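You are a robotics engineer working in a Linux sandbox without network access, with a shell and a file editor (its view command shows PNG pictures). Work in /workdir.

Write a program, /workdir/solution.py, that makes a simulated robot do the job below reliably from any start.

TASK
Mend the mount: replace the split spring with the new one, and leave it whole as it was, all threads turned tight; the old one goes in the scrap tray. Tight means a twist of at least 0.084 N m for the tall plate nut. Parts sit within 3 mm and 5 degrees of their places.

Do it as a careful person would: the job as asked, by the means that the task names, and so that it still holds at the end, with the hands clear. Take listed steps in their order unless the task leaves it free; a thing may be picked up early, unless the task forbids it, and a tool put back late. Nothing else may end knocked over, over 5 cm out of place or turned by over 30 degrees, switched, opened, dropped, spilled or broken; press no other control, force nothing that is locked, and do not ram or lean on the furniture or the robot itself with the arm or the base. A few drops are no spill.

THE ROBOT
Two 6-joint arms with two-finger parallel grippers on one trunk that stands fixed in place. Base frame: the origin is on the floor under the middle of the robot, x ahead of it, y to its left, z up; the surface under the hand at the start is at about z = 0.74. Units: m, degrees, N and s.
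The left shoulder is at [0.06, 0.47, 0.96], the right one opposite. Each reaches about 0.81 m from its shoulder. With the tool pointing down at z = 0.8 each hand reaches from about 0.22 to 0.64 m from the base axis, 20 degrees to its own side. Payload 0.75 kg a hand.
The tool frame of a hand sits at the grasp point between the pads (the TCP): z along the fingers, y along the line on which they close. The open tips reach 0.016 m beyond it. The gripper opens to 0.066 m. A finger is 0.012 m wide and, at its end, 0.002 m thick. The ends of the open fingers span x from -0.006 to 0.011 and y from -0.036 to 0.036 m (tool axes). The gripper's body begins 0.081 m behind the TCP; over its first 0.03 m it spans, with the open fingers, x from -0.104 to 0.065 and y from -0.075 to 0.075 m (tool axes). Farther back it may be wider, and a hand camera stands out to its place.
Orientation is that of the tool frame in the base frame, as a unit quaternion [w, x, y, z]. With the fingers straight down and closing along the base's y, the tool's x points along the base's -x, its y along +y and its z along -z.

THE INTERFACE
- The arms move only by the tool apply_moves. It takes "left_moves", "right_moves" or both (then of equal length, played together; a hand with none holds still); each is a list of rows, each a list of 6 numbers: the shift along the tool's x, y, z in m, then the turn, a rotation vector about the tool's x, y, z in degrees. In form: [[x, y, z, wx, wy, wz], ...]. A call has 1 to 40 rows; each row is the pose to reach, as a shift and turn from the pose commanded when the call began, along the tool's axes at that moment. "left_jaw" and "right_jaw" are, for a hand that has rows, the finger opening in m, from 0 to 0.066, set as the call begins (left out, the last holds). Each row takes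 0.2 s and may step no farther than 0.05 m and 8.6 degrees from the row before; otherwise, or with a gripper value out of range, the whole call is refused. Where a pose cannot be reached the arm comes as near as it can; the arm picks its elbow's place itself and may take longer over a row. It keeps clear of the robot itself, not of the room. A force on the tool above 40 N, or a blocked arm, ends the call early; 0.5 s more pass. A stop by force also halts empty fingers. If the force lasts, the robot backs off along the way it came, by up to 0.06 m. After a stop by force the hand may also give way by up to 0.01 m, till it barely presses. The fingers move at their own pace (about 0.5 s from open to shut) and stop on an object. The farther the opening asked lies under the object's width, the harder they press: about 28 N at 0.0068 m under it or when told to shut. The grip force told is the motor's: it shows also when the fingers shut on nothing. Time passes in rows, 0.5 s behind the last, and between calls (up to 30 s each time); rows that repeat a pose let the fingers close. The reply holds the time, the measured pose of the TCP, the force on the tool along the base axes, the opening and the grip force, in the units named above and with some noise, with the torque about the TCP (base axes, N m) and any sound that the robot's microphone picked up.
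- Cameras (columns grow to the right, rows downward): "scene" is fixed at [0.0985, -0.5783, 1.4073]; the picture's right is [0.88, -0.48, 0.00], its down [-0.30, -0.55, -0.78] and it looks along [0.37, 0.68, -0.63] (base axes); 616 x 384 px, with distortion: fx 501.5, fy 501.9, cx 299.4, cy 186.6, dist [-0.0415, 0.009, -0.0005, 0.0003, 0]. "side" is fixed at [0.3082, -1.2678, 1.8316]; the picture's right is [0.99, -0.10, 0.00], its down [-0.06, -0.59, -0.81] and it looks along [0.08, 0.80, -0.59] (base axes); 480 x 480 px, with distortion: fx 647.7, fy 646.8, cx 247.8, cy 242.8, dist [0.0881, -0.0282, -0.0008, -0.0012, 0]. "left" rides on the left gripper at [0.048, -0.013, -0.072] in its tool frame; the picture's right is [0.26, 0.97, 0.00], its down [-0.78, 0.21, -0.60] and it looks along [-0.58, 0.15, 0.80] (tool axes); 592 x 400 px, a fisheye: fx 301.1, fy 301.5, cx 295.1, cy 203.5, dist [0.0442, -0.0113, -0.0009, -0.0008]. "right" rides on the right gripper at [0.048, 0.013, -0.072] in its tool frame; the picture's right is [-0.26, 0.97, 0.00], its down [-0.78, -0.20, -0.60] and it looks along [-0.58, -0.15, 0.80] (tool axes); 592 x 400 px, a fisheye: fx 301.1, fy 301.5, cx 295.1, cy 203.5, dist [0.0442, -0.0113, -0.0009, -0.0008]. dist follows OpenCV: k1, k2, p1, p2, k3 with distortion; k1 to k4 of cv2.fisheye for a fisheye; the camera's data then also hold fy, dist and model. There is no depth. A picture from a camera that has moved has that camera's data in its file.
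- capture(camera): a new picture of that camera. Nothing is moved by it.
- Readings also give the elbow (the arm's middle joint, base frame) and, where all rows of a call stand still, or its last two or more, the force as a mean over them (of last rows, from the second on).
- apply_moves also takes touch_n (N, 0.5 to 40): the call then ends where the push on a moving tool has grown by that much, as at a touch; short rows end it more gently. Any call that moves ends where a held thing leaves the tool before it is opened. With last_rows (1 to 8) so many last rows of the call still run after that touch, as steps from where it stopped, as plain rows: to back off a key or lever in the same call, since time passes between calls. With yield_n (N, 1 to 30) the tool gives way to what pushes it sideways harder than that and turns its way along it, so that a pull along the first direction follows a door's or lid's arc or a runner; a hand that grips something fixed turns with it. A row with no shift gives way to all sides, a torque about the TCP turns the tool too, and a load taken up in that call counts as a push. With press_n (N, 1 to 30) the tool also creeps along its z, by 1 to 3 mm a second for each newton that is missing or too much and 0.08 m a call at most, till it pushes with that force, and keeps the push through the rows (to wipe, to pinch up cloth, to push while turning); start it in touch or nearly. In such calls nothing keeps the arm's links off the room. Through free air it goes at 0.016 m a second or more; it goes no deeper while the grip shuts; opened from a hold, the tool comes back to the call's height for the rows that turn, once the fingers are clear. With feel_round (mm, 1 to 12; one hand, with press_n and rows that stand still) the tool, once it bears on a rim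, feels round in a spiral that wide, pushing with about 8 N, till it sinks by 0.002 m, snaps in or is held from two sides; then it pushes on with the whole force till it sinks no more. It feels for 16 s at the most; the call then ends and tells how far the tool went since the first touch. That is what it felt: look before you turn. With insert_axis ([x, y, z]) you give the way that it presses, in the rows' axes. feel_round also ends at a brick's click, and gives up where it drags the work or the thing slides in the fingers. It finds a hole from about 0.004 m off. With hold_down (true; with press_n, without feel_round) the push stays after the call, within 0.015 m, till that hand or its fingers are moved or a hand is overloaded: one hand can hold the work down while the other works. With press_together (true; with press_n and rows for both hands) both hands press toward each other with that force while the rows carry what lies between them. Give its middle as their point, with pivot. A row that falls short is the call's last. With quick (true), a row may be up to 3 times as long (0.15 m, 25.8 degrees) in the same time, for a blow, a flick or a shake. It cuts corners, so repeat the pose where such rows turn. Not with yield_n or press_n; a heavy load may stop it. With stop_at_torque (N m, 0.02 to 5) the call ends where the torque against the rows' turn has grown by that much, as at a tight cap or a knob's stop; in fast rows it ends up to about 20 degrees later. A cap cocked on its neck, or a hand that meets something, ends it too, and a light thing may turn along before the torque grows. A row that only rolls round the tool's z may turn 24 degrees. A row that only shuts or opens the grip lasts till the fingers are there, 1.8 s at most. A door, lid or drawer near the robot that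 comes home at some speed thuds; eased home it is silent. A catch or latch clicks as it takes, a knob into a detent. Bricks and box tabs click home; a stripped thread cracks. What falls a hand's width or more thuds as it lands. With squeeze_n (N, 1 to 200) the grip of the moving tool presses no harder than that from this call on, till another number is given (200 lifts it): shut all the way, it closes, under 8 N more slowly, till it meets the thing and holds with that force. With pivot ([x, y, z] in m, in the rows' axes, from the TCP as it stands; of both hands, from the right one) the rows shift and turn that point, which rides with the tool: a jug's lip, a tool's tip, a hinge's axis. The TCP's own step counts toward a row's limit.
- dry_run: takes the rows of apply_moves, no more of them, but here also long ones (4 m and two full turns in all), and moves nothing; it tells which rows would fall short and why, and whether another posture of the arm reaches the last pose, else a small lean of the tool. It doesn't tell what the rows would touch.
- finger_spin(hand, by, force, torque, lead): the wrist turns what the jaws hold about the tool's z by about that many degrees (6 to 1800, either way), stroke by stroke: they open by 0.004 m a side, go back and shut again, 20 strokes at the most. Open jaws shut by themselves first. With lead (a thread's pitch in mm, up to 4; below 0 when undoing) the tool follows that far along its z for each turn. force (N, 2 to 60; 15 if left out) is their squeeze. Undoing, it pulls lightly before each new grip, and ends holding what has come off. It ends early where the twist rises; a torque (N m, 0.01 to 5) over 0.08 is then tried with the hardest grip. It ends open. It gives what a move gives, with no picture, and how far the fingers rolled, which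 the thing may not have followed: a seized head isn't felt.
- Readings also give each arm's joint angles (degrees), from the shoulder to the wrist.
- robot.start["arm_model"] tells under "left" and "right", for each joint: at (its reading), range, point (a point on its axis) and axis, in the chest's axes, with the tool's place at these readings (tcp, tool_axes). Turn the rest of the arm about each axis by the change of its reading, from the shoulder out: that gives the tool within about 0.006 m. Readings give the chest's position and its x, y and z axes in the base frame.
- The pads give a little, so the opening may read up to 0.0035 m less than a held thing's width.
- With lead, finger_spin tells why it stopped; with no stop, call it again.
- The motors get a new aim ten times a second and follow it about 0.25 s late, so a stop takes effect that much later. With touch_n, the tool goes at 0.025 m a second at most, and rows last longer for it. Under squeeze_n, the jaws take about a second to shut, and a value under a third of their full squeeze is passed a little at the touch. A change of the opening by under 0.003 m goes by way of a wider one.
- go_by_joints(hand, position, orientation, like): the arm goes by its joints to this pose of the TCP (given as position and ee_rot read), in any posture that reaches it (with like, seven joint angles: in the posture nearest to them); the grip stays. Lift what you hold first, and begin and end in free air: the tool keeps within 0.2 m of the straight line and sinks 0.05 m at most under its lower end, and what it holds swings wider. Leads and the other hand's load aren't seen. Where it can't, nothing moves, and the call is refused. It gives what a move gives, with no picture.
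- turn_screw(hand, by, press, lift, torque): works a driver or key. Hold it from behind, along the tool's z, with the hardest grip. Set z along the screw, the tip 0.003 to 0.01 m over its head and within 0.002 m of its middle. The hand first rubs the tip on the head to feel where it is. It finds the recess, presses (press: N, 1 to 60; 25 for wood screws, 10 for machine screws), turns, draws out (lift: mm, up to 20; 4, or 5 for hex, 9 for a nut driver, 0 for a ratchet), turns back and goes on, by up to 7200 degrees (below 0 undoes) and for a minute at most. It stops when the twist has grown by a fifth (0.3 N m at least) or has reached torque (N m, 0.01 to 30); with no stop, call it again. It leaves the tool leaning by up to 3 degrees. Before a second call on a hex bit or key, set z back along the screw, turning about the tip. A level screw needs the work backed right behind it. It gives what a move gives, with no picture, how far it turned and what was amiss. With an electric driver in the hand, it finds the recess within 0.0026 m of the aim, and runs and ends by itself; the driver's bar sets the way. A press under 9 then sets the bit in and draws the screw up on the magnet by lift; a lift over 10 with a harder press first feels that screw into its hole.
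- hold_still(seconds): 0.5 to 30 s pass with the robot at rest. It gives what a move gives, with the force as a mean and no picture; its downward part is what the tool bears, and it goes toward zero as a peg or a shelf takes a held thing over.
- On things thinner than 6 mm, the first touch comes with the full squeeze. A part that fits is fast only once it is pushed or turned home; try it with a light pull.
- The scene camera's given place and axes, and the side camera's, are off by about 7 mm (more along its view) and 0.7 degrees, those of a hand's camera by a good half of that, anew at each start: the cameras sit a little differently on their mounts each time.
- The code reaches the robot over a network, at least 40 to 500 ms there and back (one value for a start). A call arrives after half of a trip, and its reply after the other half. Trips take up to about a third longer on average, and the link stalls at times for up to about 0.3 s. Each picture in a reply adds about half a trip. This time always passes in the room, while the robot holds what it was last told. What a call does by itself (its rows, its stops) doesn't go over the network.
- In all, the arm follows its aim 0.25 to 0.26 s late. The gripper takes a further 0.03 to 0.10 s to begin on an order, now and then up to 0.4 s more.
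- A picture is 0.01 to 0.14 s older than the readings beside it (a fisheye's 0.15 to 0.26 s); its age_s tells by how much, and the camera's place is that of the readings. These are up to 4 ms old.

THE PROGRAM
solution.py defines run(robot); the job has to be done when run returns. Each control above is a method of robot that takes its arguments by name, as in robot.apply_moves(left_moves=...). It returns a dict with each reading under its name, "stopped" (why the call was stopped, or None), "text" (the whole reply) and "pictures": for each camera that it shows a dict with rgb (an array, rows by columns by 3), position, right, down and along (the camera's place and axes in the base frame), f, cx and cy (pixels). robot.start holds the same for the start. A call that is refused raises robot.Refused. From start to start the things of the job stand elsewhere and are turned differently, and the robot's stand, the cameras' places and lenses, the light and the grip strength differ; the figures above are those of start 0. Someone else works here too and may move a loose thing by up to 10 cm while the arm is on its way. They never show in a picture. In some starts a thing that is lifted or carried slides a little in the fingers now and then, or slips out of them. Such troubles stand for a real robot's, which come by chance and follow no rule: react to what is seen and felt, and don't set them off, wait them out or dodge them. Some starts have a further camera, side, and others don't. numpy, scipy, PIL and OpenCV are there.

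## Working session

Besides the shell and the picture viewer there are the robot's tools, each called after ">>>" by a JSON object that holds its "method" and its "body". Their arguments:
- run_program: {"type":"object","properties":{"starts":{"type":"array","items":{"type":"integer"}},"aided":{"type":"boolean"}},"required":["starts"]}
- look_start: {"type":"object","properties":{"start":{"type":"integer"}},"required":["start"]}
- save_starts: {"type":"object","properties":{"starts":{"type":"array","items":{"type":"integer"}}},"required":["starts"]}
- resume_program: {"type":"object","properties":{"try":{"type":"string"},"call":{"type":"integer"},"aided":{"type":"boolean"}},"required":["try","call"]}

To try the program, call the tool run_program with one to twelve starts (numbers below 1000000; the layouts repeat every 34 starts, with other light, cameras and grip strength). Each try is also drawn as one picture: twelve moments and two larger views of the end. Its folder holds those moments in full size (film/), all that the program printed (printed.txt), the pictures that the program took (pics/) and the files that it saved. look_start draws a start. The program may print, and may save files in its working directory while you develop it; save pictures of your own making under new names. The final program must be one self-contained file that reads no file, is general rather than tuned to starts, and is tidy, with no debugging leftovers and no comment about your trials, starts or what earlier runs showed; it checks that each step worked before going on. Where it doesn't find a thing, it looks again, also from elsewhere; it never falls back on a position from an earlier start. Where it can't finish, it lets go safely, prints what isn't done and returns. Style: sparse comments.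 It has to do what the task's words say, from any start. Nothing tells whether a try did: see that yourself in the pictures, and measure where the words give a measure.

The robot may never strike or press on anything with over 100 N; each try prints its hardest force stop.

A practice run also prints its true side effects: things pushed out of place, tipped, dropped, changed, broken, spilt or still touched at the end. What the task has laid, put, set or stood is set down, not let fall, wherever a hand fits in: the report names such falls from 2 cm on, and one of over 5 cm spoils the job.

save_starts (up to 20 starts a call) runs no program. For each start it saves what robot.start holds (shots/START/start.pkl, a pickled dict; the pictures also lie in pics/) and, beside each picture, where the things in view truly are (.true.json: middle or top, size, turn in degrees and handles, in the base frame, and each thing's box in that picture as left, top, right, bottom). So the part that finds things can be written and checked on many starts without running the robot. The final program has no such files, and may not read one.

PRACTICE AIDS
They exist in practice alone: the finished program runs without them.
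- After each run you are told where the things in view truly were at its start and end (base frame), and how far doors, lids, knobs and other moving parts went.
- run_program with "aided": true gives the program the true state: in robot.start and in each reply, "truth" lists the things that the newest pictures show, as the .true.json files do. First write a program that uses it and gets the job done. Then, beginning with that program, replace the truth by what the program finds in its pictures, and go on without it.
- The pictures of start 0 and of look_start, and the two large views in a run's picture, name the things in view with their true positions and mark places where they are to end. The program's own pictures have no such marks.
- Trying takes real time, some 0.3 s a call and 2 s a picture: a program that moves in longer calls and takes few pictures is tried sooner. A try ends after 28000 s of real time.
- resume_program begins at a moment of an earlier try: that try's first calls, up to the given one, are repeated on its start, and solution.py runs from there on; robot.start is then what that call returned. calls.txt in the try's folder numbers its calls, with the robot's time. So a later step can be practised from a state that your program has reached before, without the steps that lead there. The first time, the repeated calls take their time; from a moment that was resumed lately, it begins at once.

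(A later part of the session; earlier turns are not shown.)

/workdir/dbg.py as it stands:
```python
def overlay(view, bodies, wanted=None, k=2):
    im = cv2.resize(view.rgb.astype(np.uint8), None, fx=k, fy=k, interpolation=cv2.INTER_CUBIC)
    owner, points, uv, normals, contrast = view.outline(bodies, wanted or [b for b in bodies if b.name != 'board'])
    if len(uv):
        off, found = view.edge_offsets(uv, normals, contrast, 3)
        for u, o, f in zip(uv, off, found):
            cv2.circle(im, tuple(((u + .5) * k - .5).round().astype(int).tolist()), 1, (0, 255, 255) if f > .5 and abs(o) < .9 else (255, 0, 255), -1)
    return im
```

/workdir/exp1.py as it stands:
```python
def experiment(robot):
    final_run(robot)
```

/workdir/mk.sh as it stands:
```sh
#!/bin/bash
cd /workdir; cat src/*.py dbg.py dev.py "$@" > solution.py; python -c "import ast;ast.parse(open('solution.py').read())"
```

>>> {"method": "run_program", "body": {"starts": [79,84,90,77,83,43,54,61,48,67,41,59]}}

```text
start 79: the program ran to its end; ended at 1366 s after 702 calls; force stops 0; side effects: none; picture: runs/021_start79/film.png
truly, at the start (base frame, m): spring middle [0.54, -0.22, 0.763], turned -90.0 degrees; thick clamp plate middle [0.445, 0.066, 0.806], turned -90.0 degrees; thick clamp plate middle [0.445, -0.026, 0.806], turned -90.0 degrees; tall plate nut middle [0.425, 0.066, 0.814], turned -90.0 degrees; tall plate nut middle [0.465, 0.066, 0.814], turned -90.0 degrees; tall plate nut middle [0.425, -0.026, 0.814], turned -90.0 degrees; tall plate nut middle [0.465, -0.026, 0.814], turned -90.0 degrees; split spring middle [0.445, 0.02, 0.8], turned -90.0 degrees; scrap top [0.42, 0.27, 0.755], turned -90.0 degrees; rocker spring mount middle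 [0.445, 0.02, 0.784], turned -90.0 degrees; scrap tray middle [0.42, 0.27, 0.765], turned -90.0 degrees; spring job board middle [0.46, 0.02, 0.75], turned -90.0 degrees; spring leaflet middle [0.766, -0.032, 0.873], turned -86.0 degrees
truly, at the end (base frame, m): spring middle [0.43, 0.004, 0.8], turned -90.0 degrees; thick clamp plate middle [0.431, 0.049, 0.806], turned -90.0 degrees; thick clamp plate middle [0.431, -0.042, 0.806], turned -90.0 degrees; tall plate nut middle [0.316, 0.032, 0.756], turned -30.0 degrees; tall plate nut middle [0.312, 0.087, 0.756], turned -90.0 degrees; tall plate nut middle [0.316, -0.028, 0.756], turned -150.0 degrees; tall plate nut middle [0.317, -0.068, 0.756], turned -90.0 degrees; split spring middle [0.425, 0.257, 0.758], turned -90.0 degrees; scrap top [0.42, 0.27, 0.755], turned -90.0 degrees; scrap tray middle [0.42, 0.27, 0.765], turned -90.0 degrees; rocker spring mount middle [0.43, 0.003, 0.784], turned -90.0 degrees; spring job board middle [0.46, 0.02, 0.75], turned -90.0 degrees
INJECT drop plate [-25.  67.  90.] 290
-
INJECT drop split spring [ -1. 152.  75.] 369
-
INJECT tray [ 17. 245.  -0.] 392
INJECT drop new spring [ 103. -205.   31.] 450
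-
INJECT drop plate [ -25. -112.   69.] 546
-
the plate slipped out of the fingers
INJECT drop plate [-96. 131.  34.] 657
-
done 702 1366.2

start 84: the program ran to its end; ended at 1216 s after 771 calls; force stops 0; side effects: none; picture: runs/021_start84/film.png
truly, at the start (base frame, m): spring middle [0.54, -0.22, 0.763], turned -90.0 degrees; thick clamp plate middle [0.445, 0.066, 0.806], turned -90.0 degrees; thick clamp plate middle [0.445, -0.026, 0.806], turned -90.0 degrees; tall plate nut middle [0.425, 0.066, 0.814], turned -90.0 degrees; tall plate nut middle [0.465, 0.066, 0.814], turned -90.0 degrees; tall plate nut middle [0.425, -0.026, 0.814], turned -90.0 degrees; tall plate nut middle [0.465, -0.026, 0.814], turned -90.0 degrees; split spring middle [0.445, 0.02, 0.8], turned -90.0 degrees; scrap top [0.42, 0.27, 0.755], turned -90.0 degrees; scrap tray middle [0.42, 0.27, 0.765], turned -90.0 degrees; rocker spring mount middle [0.445, 0.02, 0.784], turned -90.0 degrees; spring job board middle [0.46, 0.02, 0.75], turned -90.0 degrees
truly, at the end (base frame, m): spring middle [0.423, -0.005, 0.8], turned -91.0 degrees; thick clamp plate middle [0.424, 0.04, 0.806], turned 89.0 degrees; thick clamp plate middle [0.422, -0.051, 0.806], turned -91.0 degrees; tall plate nut middle [0.312, 0.032, 0.756], turned -30.0 degrees; tall plate nut middle [0.31, 0.082, 0.756], turned -90.0 degrees; tall plate nut middle [0.306, -0.028, 0.756], turned -150.0 degrees; tall plate nut middle [0.303, -0.069, 0.756], turned -151.0 degrees; split spring middle [0.421, 0.269, 0.758], turned -89.0 degrees; scrap top [0.42, 0.27, 0.755], turned -90.0 degrees; scrap tray middle [0.42, 0.27, 0.765], turned -90.0 degrees; rocker spring mount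 middle [0.423, -0.005, 0.784], turned -91.0 degrees; spring job board middle [0.46, 0.02, 0.75], turned -90.0 degrees
the plate slipped out of the fingers
INJECT drop plate [-23. -91. 105.] 286
-
INJECT drop plate [-39.  79.  79.] 363
-
INJECT tray [-40. 268.  -0.] 441
INJECT drop split spring [-28. 229.  56.] 442
-
INJECT drop new spring [ 29. -52.  86.] 527
-
INJECT drop plate [ -49. -101.   68.] 612
-
INJECT drop plate [-20.  65.  83.] 700
-
done 771 1215.7

start 90: the program ran to its end; ended at 1358 s after 744 calls; force stops 0; side effects: none; picture: runs/021_start90/film.png
truly, at the start (base frame, m): spring middle [0.54, -0.22, 0.763], turned -90.0 degrees; thick clamp plate middle [0.445, 0.066, 0.806], turned -90.0 degrees; thick clamp plate middle [0.445, -0.026, 0.806], turned -90.0 degrees; tall plate nut middle [0.425, 0.066, 0.814], turned -90.0 degrees; tall plate nut middle [0.465, 0.066, 0.814], turned -90.0 degrees; tall plate nut middle [0.425, -0.026, 0.814], turned -90.0 degrees; tall plate nut middle [0.465, -0.026, 0.814], turned -90.0 degrees; split spring middle [0.445, 0.02, 0.8], turned -90.0 degrees; scrap top [0.42, 0.27, 0.755], turned -90.0 degrees; rocker spring mount middle [0.445, 0.02, 0.784], turned -90.0 degrees; scrap tray middle [0.42, 0.27, 0.765], turned -90.0 degrees; spring job board middle [0.46, 0.02, 0.75], turned -90.0 degrees
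truly, at the end (base frame, m): spring middle [0.424, -0.005, 0.8], turned -91.0 degrees; thick clamp plate middle [0.426, 0.042, 0.806], turned -91.0 degrees; thick clamp plate middle [0.423, -0.051, 0.806], turned 89.0 degrees; tall plate nut middle [0.31, 0.051, 0.756], turned -30.0 degrees; tall plate nut middle [0.311, 0.1, 0.756], turned -90.0 degrees; tall plate nut middle [0.311, -0.03, 0.756], turned -151.0 degrees; tall plate nut middle [0.311, 0.009, 0.756], turned -150.0 degrees; split spring middle [0.422, 0.27, 0.758], turned -90.0 degrees; scrap top [0.42, 0.27, 0.755], turned -90.0 degrees; scrap tray middle [0.42, 0.27, 0.765], turned -90.0 degrees; rocker spring mount middle [0.424, -0.004, 0.784], turned -91.0 degrees; spring job board middle [0.46, 0.02, 0.75], turned -90.0 degrees
INJECT drop plate [ -58. -111.   62.] 253
-
INJECT drop plate [-12.  59.  88.] 332
-
INJECT drop new spring [  82. -145.   68.] 444
-
INJECT drop plate [ -75. -132.   40.] 532
-
INJECT drop plate [-1. 49. 81.] 651
-
done 744 1357.8

start 77: the program ran to its end; ended at 1058 s after 653 calls; force stops 0; side effects: none; picture: runs/021_start77/film.png
truly, at the start (base frame, m): spring middle [0.54, -0.22, 0.763], turned -90.0 degrees; thick clamp plate middle [0.445, 0.066, 0.806], turned -90.0 degrees; thick clamp plate middle [0.445, -0.026, 0.806], turned -90.0 degrees; tall plate nut middle [0.425, 0.066, 0.814], turned -90.0 degrees; tall plate nut middle [0.465, 0.066, 0.814], turned -90.0 degrees; tall plate nut middle [0.425, -0.026, 0.814], turned -90.0 degrees; tall plate nut middle [0.465, -0.026, 0.814], turned -90.0 degrees; split spring middle [0.445, 0.02, 0.8], turned -90.0 degrees; scrap top [0.42, 0.27, 0.755], turned -90.0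 degrees; scrap tray middle [0.42, 0.27, 0.765], turned -90.0 degrees; rocker spring mount middle [0.445, 0.02, 0.784], turned -90.0 degrees; spring job board middle [0.46, 0.02, 0.75], turned -90.0 degrees
truly, at the end (base frame, m): spring middle [0.425, -0.004, 0.8], turned -90.0 degrees; thick clamp plate middle [0.424, 0.042, 0.806], turned -90.0 degrees; thick clamp plate middle [0.424, -0.05, 0.806], turned -90.0 degrees; tall plate nut middle [0.311, 0.051, 0.756], turned -31.0 degrees; tall plate nut middle [0.313, 0.101, 0.756], turned -90.0 degrees; tall plate nut middle [0.311, -0.042, 0.756], turned -151.0 degrees; tall plate nut middle [0.31, -0.001, 0.756], turned -151.0 degrees; split spring middle [0.422, 0.272, 0.758], turned -90.0 degrees; scrap top [0.42, 0.27, 0.755], turned -90.0 degrees; scrap tray middle [0.42, 0.27, 0.765], turned -90.0 degrees; rocker spring mount middle [0.424, -0.005, 0.784], turned -90.0 degrees; spring job board middle [0.46, 0.02, 0.75], turned -90.0 degrees
INJECT drop plate [ -72. -126.   46.] 260
-
INJECT drop split spring [  1. 176.  63.] 365
-
INJECT drop new spring [ 41. -82.  86.] 446
-
INJECT drop plate [-39. -87.  82.] 528
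-
INJECT drop plate [-93. 145.  34.] 610
-
done 653 1057.5

start 83: the program ran to its end; ended at 1451 s after 780 calls; force stops 0; side effects: none; picture: runs/021_start83/film.png
truly, at the start (base frame, m): spring middle [0.54, -0.22, 0.763], turned -90.0 degrees; thick clamp plate middle [0.445, 0.066, 0.806], turned -90.0 degrees; thick clamp plate middle [0.445, -0.026, 0.806], turned -90.0 degrees; tall plate nut middle [0.425, 0.066, 0.814], turned -90.0 degrees; tall plate nut middle [0.465, 0.066, 0.814], turned -90.0 degrees; tall plate nut middle [0.425, -0.026, 0.814], turned -90.0 degrees; tall plate nut middle [0.465, -0.026, 0.814], turned -90.0 degrees; split spring middle [0.445, 0.02, 0.8], turned -90.0 degrees; scrap top [0.42, 0.27, 0.755], turned -90.0 degrees; rocker spring mount middle [0.445, 0.02, 0.784], turned -90.0 degrees; spring job board middle [0.46, 0.02, 0.75], turned -90.0 degrees; scrap tray middle [0.42, 0.27, 0.765], turned -90.0 degrees
truly, at the end (base frame, m): spring middle [0.428, 0.007, 0.8], turned -91.0 degrees; thick clamp plate middle [0.43, 0.052, 0.806], turned -90.0 degrees; thick clamp plate middle [0.429, -0.039, 0.806], turned 90.0 degrees; tall plate nut middle [0.315, 0.073, 0.756], turned -30.0 degrees; tall plate nut middle [0.322, 0.123, 0.756], turned -89.0 degrees; tall plate nut middle [0.314, -0.029, 0.756], turned -149.0 degrees; tall plate nut middle [0.312, 0.022, 0.756], turned -150.0 degrees; split spring middle [0.422, 0.258, 0.758], turned -90.0 degrees; scrap top [0.42, 0.27, 0.755], turned -90.0 degrees; scrap tray middle [0.42, 0.27, 0.765], turned -90.0 degrees; rocker spring mount middle [0.429, 0.007, 0.784], turned -91.0 degrees; spring job board middle [0.46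, 0.02, 0.75], turned -90.0 degrees
INJECT drop plate [-27. -71.  87.] 292
-
INJECT drop plate [-119.  169.   55.] 375
-
INJECT drop split spring [ -1. 130.  91.] 424
-
INJECT tray [  9. 254.  -0.] 447
INJECT drop new spring [ 33. -65.  84.] 507
-
INJECT drop plate [-56. -99.  69.] 630
-
INJECT drop plate [-40.  87.  66.] 711
-
done 780 1451.0

start 43: the program ran to its end; ended at 1313 s after 816 calls; force stops 0; side effects: none; picture: runs/021_start43/film.png
truly, at the start (base frame, m): spring middle [0.54, -0.22, 0.763], turned -90.0 degrees; thick clamp plate middle [0.445, 0.066, 0.806], turned -90.0 degrees; thick clamp plate middle [0.445, -0.026, 0.806], turned -90.0 degrees; tall plate nut middle [0.425, 0.066, 0.814], turned -90.0 degrees; tall plate nut middle [0.465, 0.066, 0.814], turned -90.0 degrees; tall plate nut middle [0.425, -0.026, 0.814], turned -90.0 degrees; tall plate nut middle [0.465, -0.026, 0.814], turned -90.0 degrees; split spring middle [0.445, 0.02, 0.8], turned -90.0 degrees; scrap top [0.42, 0.27, 0.755], turned -90.0 degrees; rocker spring mount middle [0.445, 0.02, 0.784], turned -90.0 degrees; scrap tray middle [0.42, 0.27, 0.765], turned -90.0 degrees; spring job board middle [0.46, 0.02, 0.75], turned -90.0 degrees
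truly, at the end (base frame, m): spring middle [0.428, 0.001, 0.8], turned -90.0 degrees; thick clamp plate middle [0.428, 0.047, 0.806], turned 90.0 degrees; thick clamp plate middle [0.427, -0.044, 0.806], turned -90.0 degrees; tall plate nut middle [0.31, 0.032, 0.756], turned -91.0 degrees; tall plate nut middle [0.314, 0.083, 0.756], turned -90.0 degrees; tall plate nut middle [0.312, -0.027, 0.756], turned -151.0 degrees; tall plate nut middle [0.309, -0.069, 0.756], turned -91.0 degrees; split spring middle [0.42, 0.274, 0.758], turned -89.0 degrees; scrap top [0.42, 0.27, 0.755], turned -90.0 degrees; scrap tray middle [0.42, 0.27, 0.765], turned -90.0 degrees; rocker spring mount middle [0.427, 0.001, 0.784], turned -90.0 degrees; spring job board middle [0.46, 0.02, 0.75], turned -90.0 degrees
the plate slipped out of the fingers
INJECT drop plate [-16. -79. 104.] 306
-
the plate slipped out of the fingers
INJECT drop plate [-13.  54.  88.] 404
-
INJECT drop split spring [ -5. 196.  56.] 488
-
INJECT tray [-19. 254.  -0.] 540
INJECT drop new spring [-2. -2. 84.] 570
-
INJECT drop plate [ -87. -139.   35.] 661
-
INJECT drop plate [-53.  85.  68.] 742
-
done 816 1312.7

start 54: the program ran to its end; ended at 1286 s after 760 calls; force stops 0; side effects: none; picture: runs/021_start54/film.png
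truly, at the start (base frame, m): spring middle [0.49, -0.17, 0.763], turned -90.0 degrees; thick clamp plate middle [0.395, 0.116, 0.806], turned -90.0 degrees; thick clamp plate middle [0.395, 0.024, 0.806], turned -90.0 degrees; tall plate nut middle [0.375, 0.116, 0.814], turned -90.0 degrees; tall plate nut middle [0.415, 0.116, 0.814], turned -90.0 degrees; tall plate nut middle [0.375, 0.024, 0.814], turned -90.0 degrees; tall plate nut middle [0.415, 0.024, 0.814], turned -90.0 degrees; split spring middle [0.395, 0.07, 0.8], turned -90.0 degrees; scrap top [0.37, 0.32, 0.755], turned -90.0 degrees; rocker spring mount middle [0.395, 0.07, 0.784], turned -90.0 degrees; spring job board middle [0.41, 0.07, 0.75], turned -90.0 degrees; scrap tray middle [0.37, 0.32, 0.765], turned -90.0 degrees
truly, at the end (base frame, m): spring middle [0.394, 0.073, 0.8], turned -90.0 degrees; thick clamp plate middle [0.395, 0.118, 0.806], turned -90.0 degrees; thick clamp plate middle [0.394, 0.026, 0.806], turned 90.0 degrees; tall plate nut middle [0.279, 0.053, 0.756], turned -30.0 degrees; tall plate nut middle [0.281, 0.012, 0.756], turned -30.0 degrees; tall plate nut middle [0.281, 0.099, 0.756], turned -30.0 degrees; tall plate nut middle [0.277, 0.146, 0.756], turned -90.0 degrees; split spring middle [0.372, 0.322, 0.758], turned -90.0 degrees; scrap top [0.371, 0.32, 0.755], turned -90.0 degrees; scrap tray middle [0.371, 0.32, 0.765], turned -90.0 degrees; rocker spring mount middle [0.394, 0.072, 0.784], turned -90.0 degrees; spring job board middle [0.41, 0.07, 0.75], turned -90.0 degrees
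INJECT drop plate [-89.  74.  72.] 242
-
INJECT drop plate [-32.  87.  74.] 359
-
the plate slipped out of the fingers
INJECT drop split spring [-17. 229.  53.] 457
-
INJECT tray [-16. 236.  -0.] 510
INJECT drop new spring [  75. -182.   42.] 539
-
INJECT drop plate [-47.  16.  80.] 600
-
INJECT drop plate [-28.  83.  80.] 684
-
done 760 1285.8

start 61: the program ran to its end; ended at 1147 s after 707 calls; force stops 0; side effects: none; picture: runs/021_start61/film.png
truly, at the start (base frame, m): spring middle [0.49, -0.17, 0.763], turned -90.0 degrees; thick clamp plate middle [0.395, 0.116, 0.806], turned -90.0 degrees; thick clamp plate middle [0.395, 0.024, 0.806], turned -90.0 degrees; tall plate nut middle [0.375, 0.116, 0.814], turned -90.0 degrees; tall plate nut middle [0.415, 0.116, 0.814], turned -90.0 degrees; tall plate nut middle [0.375, 0.024, 0.814], turned -90.0 degrees; tall plate nut middle [0.415, 0.024, 0.814], turned -90.0 degrees; split spring middle [0.395, 0.07, 0.8], turned -90.0 degrees; scrap top [0.37, 0.32, 0.755], turned -90.0 degrees; rocker spring mount middle [0.395, 0.07, 0.784], turned -90.0 degrees; spring job board middle [0.41, 0.07, 0.75], turned -90.0 degrees; scrap tray middle [0.37, 0.32, 0.765], turned -90.0 degrees
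truly, at the end (base frame, m): spring middle [0.394, 0.074, 0.8], turned -90.0 degrees; thick clamp plate middle [0.394, 0.12, 0.806], turned -90.0 degrees; thick clamp plate middle [0.394, 0.027, 0.806], turned -90.0 degrees; tall plate nut middle [0.28, 0.152, 0.756], turned -151.0 degrees; tall plate nut middle [0.286, 0.186, 0.756], turned -150.0 degrees; tall plate nut middle [0.279, 0.102, 0.756], turned -31.0 degrees; tall plate nut middle [0.279, 0.052, 0.756], turned -31.0 degrees; split spring middle [0.373, 0.323, 0.758], turned -90.0 degrees; scrap top [0.371, 0.32, 0.755], turned -90.0 degrees; scrap tray middle [0.371, 0.32, 0.765], turned -90.0 degrees; rocker spring mount middle [0.393, 0.073, 0.784], turned -90.0 degrees; spring job board middle [0.411, 0.07, 0.75], turned -90.0 degrees
INJECT drop plate [-119.  141.   53.] 242
-
INJECT drop split spring [-17. 231.  53.] 350
-
the split spring slipped out of the fingers
INJECT drop new spring [  63. -165.   57.] 429
-
INJECT drop plate [-74.  72.  67.] 517
-
INJECT drop plate [-30.  87.  78.] 632
-
done 707 1146.5

start 48: the program ran to its end; ended at 1142 s after 702 calls; force stops 0; side effects: none; picture: runs/021_start48/film.png
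truly, at the start (base frame, m): spring middle [0.49, -0.22, 0.763], turned -90.0 degrees; thick clamp plate middle [0.395, 0.066, 0.806], turned -90.0 degrees; thick clamp plate middle [0.395, -0.026, 0.806], turned -90.0 degrees; tall plate nut middle [0.375, 0.066, 0.814], turned -90.0 degrees; tall plate nut middle [0.415, 0.066, 0.814], turned -90.0 degrees; tall plate nut middle [0.375, -0.026, 0.814], turned -90.0 degrees; tall plate nut middle [0.415, -0.026, 0.814], turned -90.0 degrees; split spring middle [0.395, 0.02, 0.8], turned -90.0 degrees; scrap top [0.37, 0.27, 0.755], turned -90.0 degrees; rocker spring mount middle [0.395, 0.02, 0.784], turned -90.0 degrees; scrap tray middle [0.37, 0.27, 0.765], turned -90.0 degrees; spring job board middle [0.41, 0.02, 0.75], turned -90.0 degrees; spring leaflet middle [0.704, 0.102, 0.873], turned -88.0 degrees
truly, at the end (base frame, m): spring middle [0.394, 0.017, 0.8], turned -91.0 degrees; thick clamp plate middle [0.395, 0.064, 0.806], turned -90.0 degrees; thick clamp plate middle [0.394, -0.028, 0.806], turned 89.0 degrees; tall plate nut middle [0.28, 0.051, 0.756], turned -30.0 degrees; tall plate nut middle [0.282, 0.1, 0.756], turned -90.0 degrees; tall plate nut middle [0.281, -0.01, 0.756], turned -151.0 degrees; tall plate nut middle [0.278, -0.053, 0.756], turned -91.0 degrees; split spring middle [0.372, 0.268, 0.758], turned -90.0 degrees; scrap top [0.37, 0.27, 0.755], turned -90.0 degrees; scrap tray middle [0.37, 0.27, 0.765], turned -90.0 degrees; rocker spring mount middle [0.394, 0.018, 0.784], turned -91.0 degrees; spring job board middle [0.41, 0.02, 0.75], turned -90.0 degrees
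INJECT drop plate [-128. -134.   27.] 256
-
INJECT drop plate [-119.  127.   54.] 308
-
the split spring slipped out of the fingers
INJECT tray [-11. 231.  -0.] 379
INJECT drop split spring [ 47.  49. 103.] 380
-
INJECT drop new spring [  73. -182.   39.] 458
-
INJECT drop plate [-37. -75.  80.] 551
-
INJECT drop plate [-116.  127.   46.] 637
-
done 702 1141.7

start 67: the program ran to its end; ended at 1112 s after 660 calls; force stops 0; side effects: none; picture: runs/021_start67/film.png
truly, at the start (base frame, m): spring middle [0.49, -0.12, 0.763], turned -90.0 degrees; thick clamp plate middle [0.395, 0.166, 0.806], turned -90.0 degrees; thick clamp plate middle [0.395, 0.074, 0.806], turned -90.0 degrees; tall plate nut middle [0.375, 0.166, 0.814], turned -90.0 degrees; tall plate nut middle [0.415, 0.166, 0.814], turned -90.0 degrees; tall plate nut middle [0.375, 0.074, 0.814], turned -90.0 degrees; tall plate nut middle [0.415, 0.074, 0.814], turned -90.0 degrees; split spring middle [0.395, 0.12, 0.8], turned -90.0 degrees; scrap top [0.37, 0.37, 0.755], turned -90.0 degrees; rocker spring mount middle [0.395, 0.12, 0.784], turned -90.0 degrees; spring job board middle [0.41, 0.12, 0.75], turned -90.0 degrees; scrap tray middle [0.37, 0.37, 0.765], turned -90.0 degrees; spring leaflet middle [0.741, 0.091, 0.873], turned -93.0 degrees
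truly, at the end (base frame, m): spring middle [0.395, 0.12, 0.8], turned -90.0 degrees; thick clamp plate middle [0.395, 0.166, 0.806], turned -90.0 degrees; thick clamp plate middle [0.395, 0.074, 0.806], turned -90.0 degrees; tall plate nut middle [0.282, 0.203, 0.756], turned -90.0 degrees; tall plate nut middle [0.283, 0.071, 0.756], turned -89.0 degrees; tall plate nut middle [0.281, 0.152, 0.756], turned -29.0 degrees; tall plate nut middle [0.28, 0.111, 0.756], turned -30.0 degrees; split spring middle [0.376, 0.373, 0.758], turned -90.0 degrees; scrap top [0.372, 0.37, 0.755], turned -89.0 degrees; scrap tray middle [0.372, 0.37, 0.765], turned -89.0 degrees; rocker spring mount middle [0.395, 0.121, 0.784], turned -90.0 degrees; spring job board middle [0.41, 0.12, 0.75], turned -90.0 degrees
INJECT drop plate [-42.  16.  90.] 223
-
INJECT tray [ -4. 237.   0.] 327
INJECT drop split spring [  1. 196.  52.] 328
-
INJECT drop new spring [  45. -123.   87.] 409
-
INJECT drop plate [-54.  31.  79.] 500
-
INJECT drop plate [-119.  202.   45.] 577
-
done 660 1112.2

start 41: the program ran to its end; ended at 1129 s after 707 calls; force stops 0; side effects: none; picture: runs/021_start41/film.png
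truly, at the start (base frame, m): spring middle [0.54, -0.17, 0.763], turned -90.0 degrees; thick clamp plate middle [0.445, 0.116, 0.806], turned -90.0 degrees; thick clamp plate middle [0.445, 0.024, 0.806], turned -90.0 degrees; tall plate nut middle [0.425, 0.116, 0.814], turned -90.0 degrees; tall plate nut middle [0.465, 0.116, 0.814], turned -90.0 degrees; tall plate nut middle [0.425, 0.024, 0.814], turned -90.0 degrees; tall plate nut middle [0.465, 0.024, 0.814], turned -90.0 degrees; split spring middle [0.445, 0.07, 0.8], turned -90.0 degrees; scrap top [0.42, 0.32, 0.755], turned -90.0 degrees; rocker spring mount middle [0.445, 0.07, 0.784], turned -90.0 degrees; scrap tray middle [0.42, 0.32, 0.765], turned -90.0 degrees; spring job board middle [0.46, 0.07, 0.75], turned -90.0 degrees
truly, at the end (base frame, m): spring middle [0.422, 0.09, 0.8], turned -90.0 degrees; thick clamp plate middle [0.423, 0.137, 0.806], turned -90.0 degrees; thick clamp plate middle [0.423, 0.046, 0.806], turned -90.0 degrees; tall plate nut middle [0.305, 0.165, 0.756], turned -151.0 degrees; tall plate nut middle [0.306, 0.213, 0.756], turned -152.0 degrees; tall plate nut middle [0.309, 0.121, 0.756], turned -31.0 degrees; tall plate nut middle [0.309, 0.072, 0.756], turned -31.0 degrees; split spring middle [0.421, 0.32, 0.758], turned -90.0 degrees; scrap top [0.422, 0.32, 0.755], turned -89.0 degrees; scrap tray middle [0.422, 0.32, 0.765], turned -89.0 degrees; rocker spring mount middle [0.423, 0.091, 0.784], turned -90.0 degrees; spring job board middle [0.46, 0.07, 0.75], turned -90.0 degrees
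INJECT drop plate [-41.  38.  89.] 245
-
INJECT drop plate [-94. 151.  53.] 323
-
INJECT drop new spring [ 115. -245.   33.] 435
-
INJECT drop plate [ -95. -149.   32.] 505
-
INJECT drop plate [-100.  158.   45.] 570
-
the plate slipped out of the fingers
the plate slipped out of the fingers
done 707 1128.5

start 59: the program ran to its end; ended at 1134 s after 642 calls; force stops 0; side effects: none; picture: runs/021_start59/film.png
truly, at the start (base frame, m): spring middle [0.54, -0.12, 0.763], turned -90.0 degrees; thick clamp plate middle [0.445, 0.166, 0.806], turned -90.0 degrees; thick clamp plate middle [0.445, 0.074, 0.806], turned -90.0 degrees; tall plate nut middle [0.425, 0.166, 0.814], turned -90.0 degrees; tall plate nut middle [0.465, 0.166, 0.814], turned -90.0 degrees; tall plate nut middle [0.425, 0.074, 0.814], turned -90.0 degrees; tall plate nut middle [0.465, 0.074, 0.814], turned -90.0 degrees; split spring middle [0.445, 0.12, 0.8], turned -90.0 degrees; scrap top [0.42, 0.37, 0.755], turned -90.0 degrees; scrap tray middle [0.42, 0.37, 0.765], turned -90.0 degrees; rocker spring mount middle [0.445, 0.12, 0.784], turned -90.0 degrees; spring job board middle [0.46, 0.12, 0.75], turned -90.0 degrees
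truly, at the end (base frame, m): spring middle [0.445, 0.122, 0.8], turned -90.0 degrees; thick clamp plate middle [0.445, 0.167, 0.806], turned -90.0 degrees; thick clamp plate middle [0.444, 0.076, 0.806], turned -90.0 degrees; tall plate nut middle [0.332, 0.202, 0.756], turned -90.0 degrees; tall plate nut middle [0.331, 0.061, 0.756], turned -29.0 degrees; tall plate nut middle [0.331, 0.152, 0.756], turned -30.0 degrees; tall plate nut middle [0.331, 0.11, 0.756], turned -30.0 degrees; split spring middle [0.421, 0.37, 0.758], turned -90.0 degrees; scrap top [0.421, 0.37, 0.755], turned -90.0 degrees; scrap tray middle [0.421, 0.37, 0.765], turned -90.0 degrees; rocker spring mount middle [0.444, 0.121, 0.784], turned -90.0 degrees; spring job board middle [0.46, 0.12, 0.75], turned -90.0 degrees
INJECT drop plate [-112.  193.   54.] 272
-
INJECT drop split spring [-13. 194.  55.] 320
-
INJECT tray [-47. 249.  -0.] 343
the new spring slipped out of the fingers
INJECT drop plate [-46.  19.  79.] 491
-
INJECT drop plate [-113.  191.   44.] 575
-
done 642 1134.0
```

```bash
cd /workdir; for r in runs/021_*; do grep -B7 'held thing left' $r/trace.txt | grep -vE '^ *[<>]' | sed -E "s/^ +//; s/ +/ /g; s/\[ /[/g; s/ q6.* o/ o/; s/ T-?0.*//; s/apply_moves t=[0-9.]+ stopped=stopped//; s/\((left|right) hand.*one//" | tr '\n' '|' | sed "s/^/$(basename $r) /; s/|--|/\n/g"; echo; done | grep -v '^$'; grep -c 'left the tool' runs/021_*/trace.txt | tr '\n' ' '
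```

```text
021_start41 #635 jaws l t[-124.3 169.7 0.3] y88.6 o22.8/32 F-1,2 Fz0|#636 move l H[-123.9 173.1 10.6] y88.6 o22.8/32 F0,0 Fz-8|#637 move l H[-124.8 174.2 20.7] y88.3 o22.8/32 F-0,-0 Fz-7|#638 move l H[-124.3 174.9 30.5] y88.6 o22.8/32 F-0,-1 Fz-7|!!#639  in row 11  | |
021_start43 #278 move r t[3.2 -45.8 52.1] y179.9 o33.9/0 F1,1 Fz7|#279 relax r t[2.9 -46.2 51.9] y179.9 o33.9/0 F-8,-9 Fz-0|#280 jaws r t[3.9 -46.4 51.9] y179.9 o23.1/33 F2,4 Fz2|#281 move r H[-1.7 -48. 53.1] y-0.2 o23.1/33 F3,2 Fz-7|!!#283  in row 3  | |
021_start48 #352 move l H[-1.3 0.6 49.6] y90.0 o57.0/33 F2,-4 Fz-9|#353 move l H[-1.2 0.2 63.1] y90.0 o57.0/33 F13,-18 Fz-3|#354 move l H[-0.2 -0.8 70.5] y90.1 o57.0/33 F1,-2 Fz-6|#355 move l H[-1.2 -1.6 86.1] y90.0 o57.0/33 F-1,1 Fz-7|!!#356  in row 3  | |
021_start59 #396 jaws r t[92.6 -243.8 1.7] y90.0 o57.0/32 F-9,-6 Fz2|#397 move r H[90.9 -241.8 15.4] y90.1 o57.0/33 F3,1 Fz-7|#398 move r H[92.8 -241. 26.5] y89.8 o57.0/32 F17,12 Fz-5|#399 move r H[92.7 -241.2 35.7] y89.8 o58.3/0 F3,2 Fz-6|!!#400  in row 1  | |
021_start61 #374 move l H[-16.2 231.6 48.3] y89.4 o57.2/24 F-0,0 Fz-6|#375 move l H[-20.4 247.9 23.3] y89.9 o54.7/7 F2,0 Fz4|#376 LOOK corr [1.2 -0.4 1.1 -0. -0. -0.4] mo166/218 tr65/81 grip [-0.9 -0.1 -0.2] G[3.9 17.1] H[-19.1 246.7 24.5]|!!#377  in row 1  | |
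021_start79 #562 move r t[-20.4 -104.4 17.4] y-126.7 o34.0/0 F-5,-4 Fz4|#563 move r t[-20.4 -104.4 17.3] y-126.8 o34.0/0 F1,0 Fz8|#564 move r t[-20.5 -104.3 17.1] y-126.8 o34.1/0 F-5,-6 Fz12|#565 relax r t[-20.2 -104.2 17.2] y-126.4 o34.3/1 F5,4 Fz5|#566 jaws r t[-20.9 -104.9 17.7] y-126.9 o23.3/33 F4,3 Fz6|#567 move r H[-26.9 -110.2 18.1] y53.7 o23.3/33 F0,0 Fz-7|!!#569  in row 1  | |
021_start84 #256 relax r t[3.6 -45.7 51.6] y179.6 o34.0/0 F-2,-3 Fz1|#257 jaws r t[4.3 -45.6 51.6] y179.6 o23.0/21 F1,0 Fz1|#258 move r H[-0.7 -46.7 54. ] y-0.4 o23.0/21 F2,2 Fz-7|#259 move r H[-0.2 -46.4 65.5] y-0.4 o23.0/21 F3,4 Fz-6|!!#261  in row 2  | |
runs/021_start41/trace.txt:1 runs/021_start43/trace.txt:1 runs/021_start48/trace.txt:1 runs/021_start54/trace.txt:0 runs/021_start59/trace.txt:1 runs/021_start61/trace.txt:1 runs/021_start67/trace.txt:0 runs/021_start77/trace.txt:0 runs/021_start79/trace.txt:1 runs/021_start83/trace.txt:0 runs/021_start84/trace.txt:1 runs/021_start90/trace.txt:0 
```

```bash
cd /workdir && f() { sed -E "s/^ +//; s/ +/ /g; s/\[ /[/g; s/ q6.* o/ o/; s/ T-?0.*//; s/apply_moves t=[0-9.]+ stopped=stopped//; s/\((left|right) hand.*one//" | cut -c1-130; }; for r in 41 43 54; do echo == $r; awk '{a[NR]=$0} /^ > recover/ { inj=0; for(i=NR-4;i<NR;i++) if (a[i] ~ /INJECT|left the tool/) inj=1; if(!inj) for(i=NR-12;i<=NR;i++) print a[i] }' runs/021_start$r/trace.txt | f; done; echo; grep -h -E 'jaws . t.* o2[23]\.[0-9]/[23][0-9]' runs/021_*/trace.txt | wc -l; grep -h -E 'jaws . t.* o5[67]\.[0-9]/[23][0-9]' runs/021_*/trace.txt | wc -l; grep -h 'corr' runs/021_*/trace.txt | grep -c UNSEEN
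```

```text
== 41
#580 LOOK corr [-0.1 -1.1 -0.6 -0.6 0.1 -0.4] mo233/380 
#581 move l t[-103.5 131.3 31. ] y72.7 o34.1/0 F1,-1 Fz4
#582 LOOK corr [-0.9 -1.4 0.9 -0.2 0.4 -0.9] mo153/188 
#583 move l t[-104.9 132.7 12.7] y72.6 o34.1/0 F0,-1 Fz4
#584 move l t[-105.4 133.4 8.2] y72.6 o34.1/0 F1,-1 Fz3
#585 move l t[-104.8 134.4 1.9] y72.8 o34.1/1 F-1,0 Fz9
#586 relax l t[-105. 134.3 1.9] y72.8 o34.1/0 F-3,3 Fz2
#587 jaws l t[-104.9 134. 2.1] y72.8 o23.0/32 F-3,3 Fz1
> lift (left) t=949
#588 move l H[-97.1 157.6 10.2] y72.7 o23.0/32 F-0,-0 Fz-7
#589 move l H[-97.6 157.2 20. ] y72.7 o23.0/32 F-0,0 Fz-8
#590 move l H[-97.6 158.1 30.3] y72.7 o23.0/32 F1,-0 Fz-7
> recover (plate[-98. 159. 0.]) t=954
== 43
#315 LOOK corr [-0.9 0.6 0.5 -0.2 0. -1. ] mo225/353 
#316 move r t[-4.4 -71.2 69.1] y-89.4 o34.1/0 F0,-2 Fz3
#317 LOOK corr [0.1 -0.6 0.9 0.4 -0.2 0.3] mo119/204 
#318 move r t[-5.2 -70.5 52.2] y-89.5 o34.1/0 F1,2 Fz3
#319 move r t[-7.2 -70.1 46.3] y-89.5 o34.1/0 F-6,-7 Fz2
#320 move r t[-6.9 -70.2 40.2] y-89.8 o34.1/0 F-8,-9 Fz2
#321 move r t[-4.8 -70.2 38.4] y-90.0 o34.1/0 F-1,-2 Fz3
#322 jaws r t[-4.6 -69.9 37.9] y-90.0 o23.1/33 F5,4 Fz7
> lift (right) t=556
#323 move r H[-6.9 -72.6 47.3] y-90.1 o23.1/33 F2,2 Fz-6
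#324 move r H[-6.8 -71.8 57.2] y-90.1 o23.1/33 F2,1 Fz-6
#325 move r H[-5.9 -70.5 68. ] y-89.5 o23.1/33 F3,3 Fz-7
> recover (plate[-6. -70. 0.]) t=560
== 54
#371 LOOK corr [0.5 -0.1 -0. -0.1 0.1 -0.2] mo113/159 
#372 move l t[-23.7 112. 29.9] y82.6 o34.0/0 F-5,4 Fz3
#373 trim l t[-22.8 110.3 29.6] y82.7 o34.0/0 F-5,5 Fz2
#374 move l t[-22.2 109.6 25.6] y82.7 o34.0/0 F-6,4 Fz4
#375 move l t[-22.6 108.4 19.7] y82.8 o34.0/0 F-5,5 Fz3
#376 move l t[-21.1 107.5 19.5] y82.4 o34.4/1 F-9,8 Fz8
#377 relax l t[-19.7 106.3 20.2] y82.3 o33.8/0 F-0,-1 Fz-2
#378 jaws l t[-19.5 105.9 20.5] y82.3 o23.1/33 F-3,2 Fz1
> lift (left) t=674
#379 move l H[-21.3 110.2 28.4] y80.2 o23.1/33 F-1,0 Fz-6
#380 move l H[-20.7 108.3 39.9] y80.3 o23.1/33 F1,-1 Fz-5
#381 move l H[-22.5 110.5 49. ] y80.2 o23.1/33 F0,-0 Fz-7
> recover (plate[-23. 111. 0.]) t=679

116
92
3
```

```bash
cd /workdir && grep -h -o 'heard: [a-z, ]*' runs/01[6-9]*/trace.txt runs/02*/trace.txt | sort | uniq -c; ls shots/14 shots/14/pics 2>/dev/null | head -20; python - <<'EOF'
import cv2, numpy as np
a=cv2.imread('/workdir/runs/019_start84/look_0314.jpg'); b=cv2.imread('/workdir/runs/019_start84/look_0318.jpg')
cv2.imwrite('/workdir/tmp/a.jpg',np.hstack([cv2.resize(a[500:800,150:850][::-1,::-1],None,fx=1.4,fy=1.4,interpolation=cv2.INTER_CUBIC),cv2.resize(b[500:800,450:1000][::-1,::-1],None,fx=1.4,fy=1.4,interpolation=cv2.INTER_CUBIC)]))
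EOF
```

```text
     11 heard: thud
      1 heard: thud, thud
shots/14:
pics
start.pkl

shots/14/pics:
000_left.json
000_left.png
000_left.true.json
000_right.json
000_right.png
000_right.true.json
000_scene.json
000_scene.png
000_scene.true.json
000_side.json
000_side.png
000_side.true.json
```

View /workdir/tmp/a.jpg

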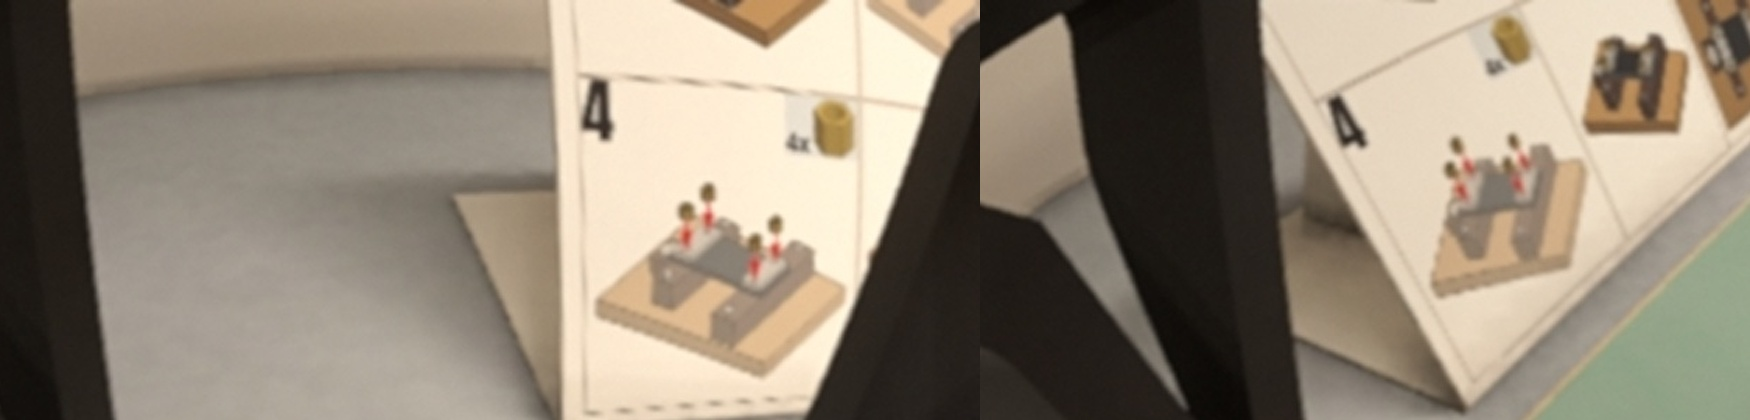

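View /workdir/runs/019_start89/film.png

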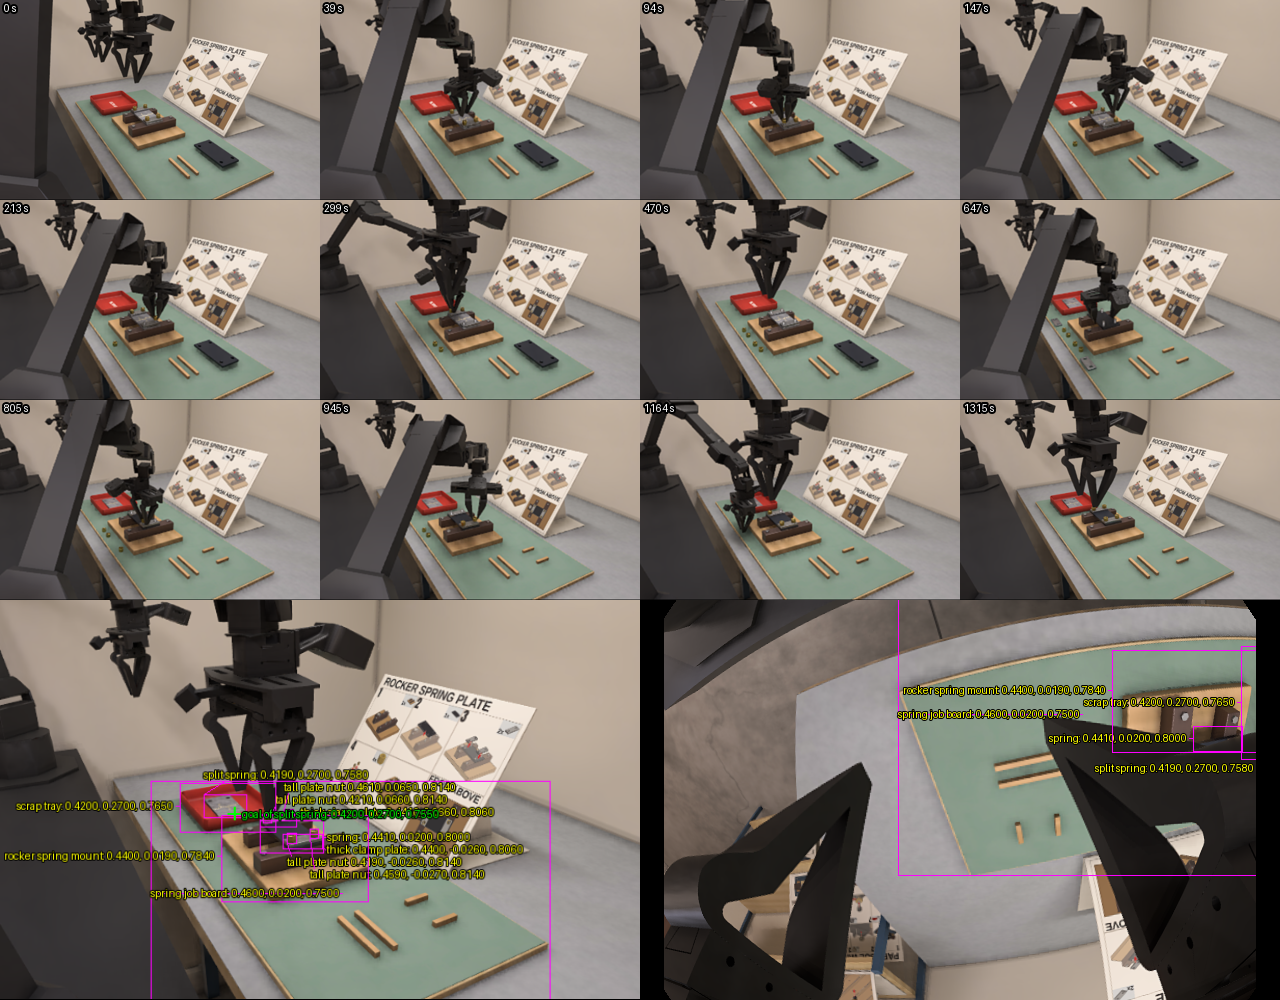

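```bash
cd /workdir && cat > lint.py <<'EOF'
import ast,re,glob,collections
s=''.join(open(f).read() for f in sorted(glob.glob('src/*.py')))
t=ast.parse(s)
words=collections.Counter(re.findall(r'\w+',s))
for n in ast.walk(t):
    if isinstance(n,(ast.FunctionDef,ast.ClassDef)):
        uses=sum(1 for m in ast.walk(t) if (isinstance(m,ast.Name) and m.id==n.name) or (isinstance(m,ast.Attribute) and m.attr==n.name))
        if not uses and n.name not in('__init__',): print('unused',n.name)
    if isinstance(n,ast.FunctionDef):
        loads={m.id for m in ast.walk(n) if isinstance(m,ast.Name) and isinstance(m.ctx,ast.Load)}
        st={m.id for m in ast.walk(n) if isinstance(m,ast.Name) and isinstance(m.ctx,ast.Store)}|{a.arg for a in n.args.args}
        if st-loads-{'_','self'}: print(n.name,'unused local',st-loads-{'_','self'})
loads={m.id for m in ast.walk(t) if isinstance(m,ast.Name) and isinstance(m.ctx,ast.Load)}
for n in t.body:
    if isinstance(n,ast.Assign):
        for m in ast.walk(n.targets[0]):
            if isinstance(m,ast.Name) and m.id not in loads: print('unused const',m.id)
import builtins
defined={m.id for m in ast.walk(t) if isinstance(m,ast.Name) and isinstance(m.ctx,ast.Store)}|{m.arg for m in ast.walk(t) if isinstance(m,ast.arg)}|{m.name for m in ast.walk(t) if isinstance(m,(ast.FunctionDef,ast.ClassDef,ast.ExceptHandler))}|set(dir(builtins))|{'np','cv2','Rotation','islice','product'}
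print('undefined',loads-defined)
for i,l in enumerate(s.split('\n')):
    if len(l)>120: print(len(l),l.strip()[:70])
print(len(s.split('\n')))
EOF
python lint.py; ./mk.sh exp1.py; cp -r src old/src022
```

```text
undefined set()
128 most = cv2.polylines(np.ones_like(across), list(strokes[parallel].roun
126 images = [np.array([np.max([cv2.dilate(image, disc) * (1 - (r / len(di
126 total, weights = total + found * weight + self.NEUTRAL * (1 - weight) 
126 rise = sample(cv2.Sobel(soft, -1, 1, 0), trial) * normals[:, 0] + samp
124 turn = np.vdot(read - read.mean(), seen - seen.mean()) + 1000 * np.exp
121 self.reading = pose(np.array(reply[self.side + '_position']) * 1e3, Ro
122 score = view.fit(self.bodies, {self.mount: None}, [5, 5, 5, 1.5, 1.5, 
124 return chance + lean + self.effort(arm, body, body.pose, hold) + min(s
125 across = min((rot(UP * a) @ [0, 1, 0] for a in np.arange(0, 360, body.
124 for arm, turn, part, lean in product(self.arms, (0, 90, 180, 270), (0,
122 arm = self.unscrew(body) if self.parts[body] is ON_STUD else self.pick
122 return max(min(arm.stretch(pose(shift) @ nut.pose @ grasp(nut, 0)) for
127 """Turn on by small steps till the wrist trails or the nut prises the 
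1625
```

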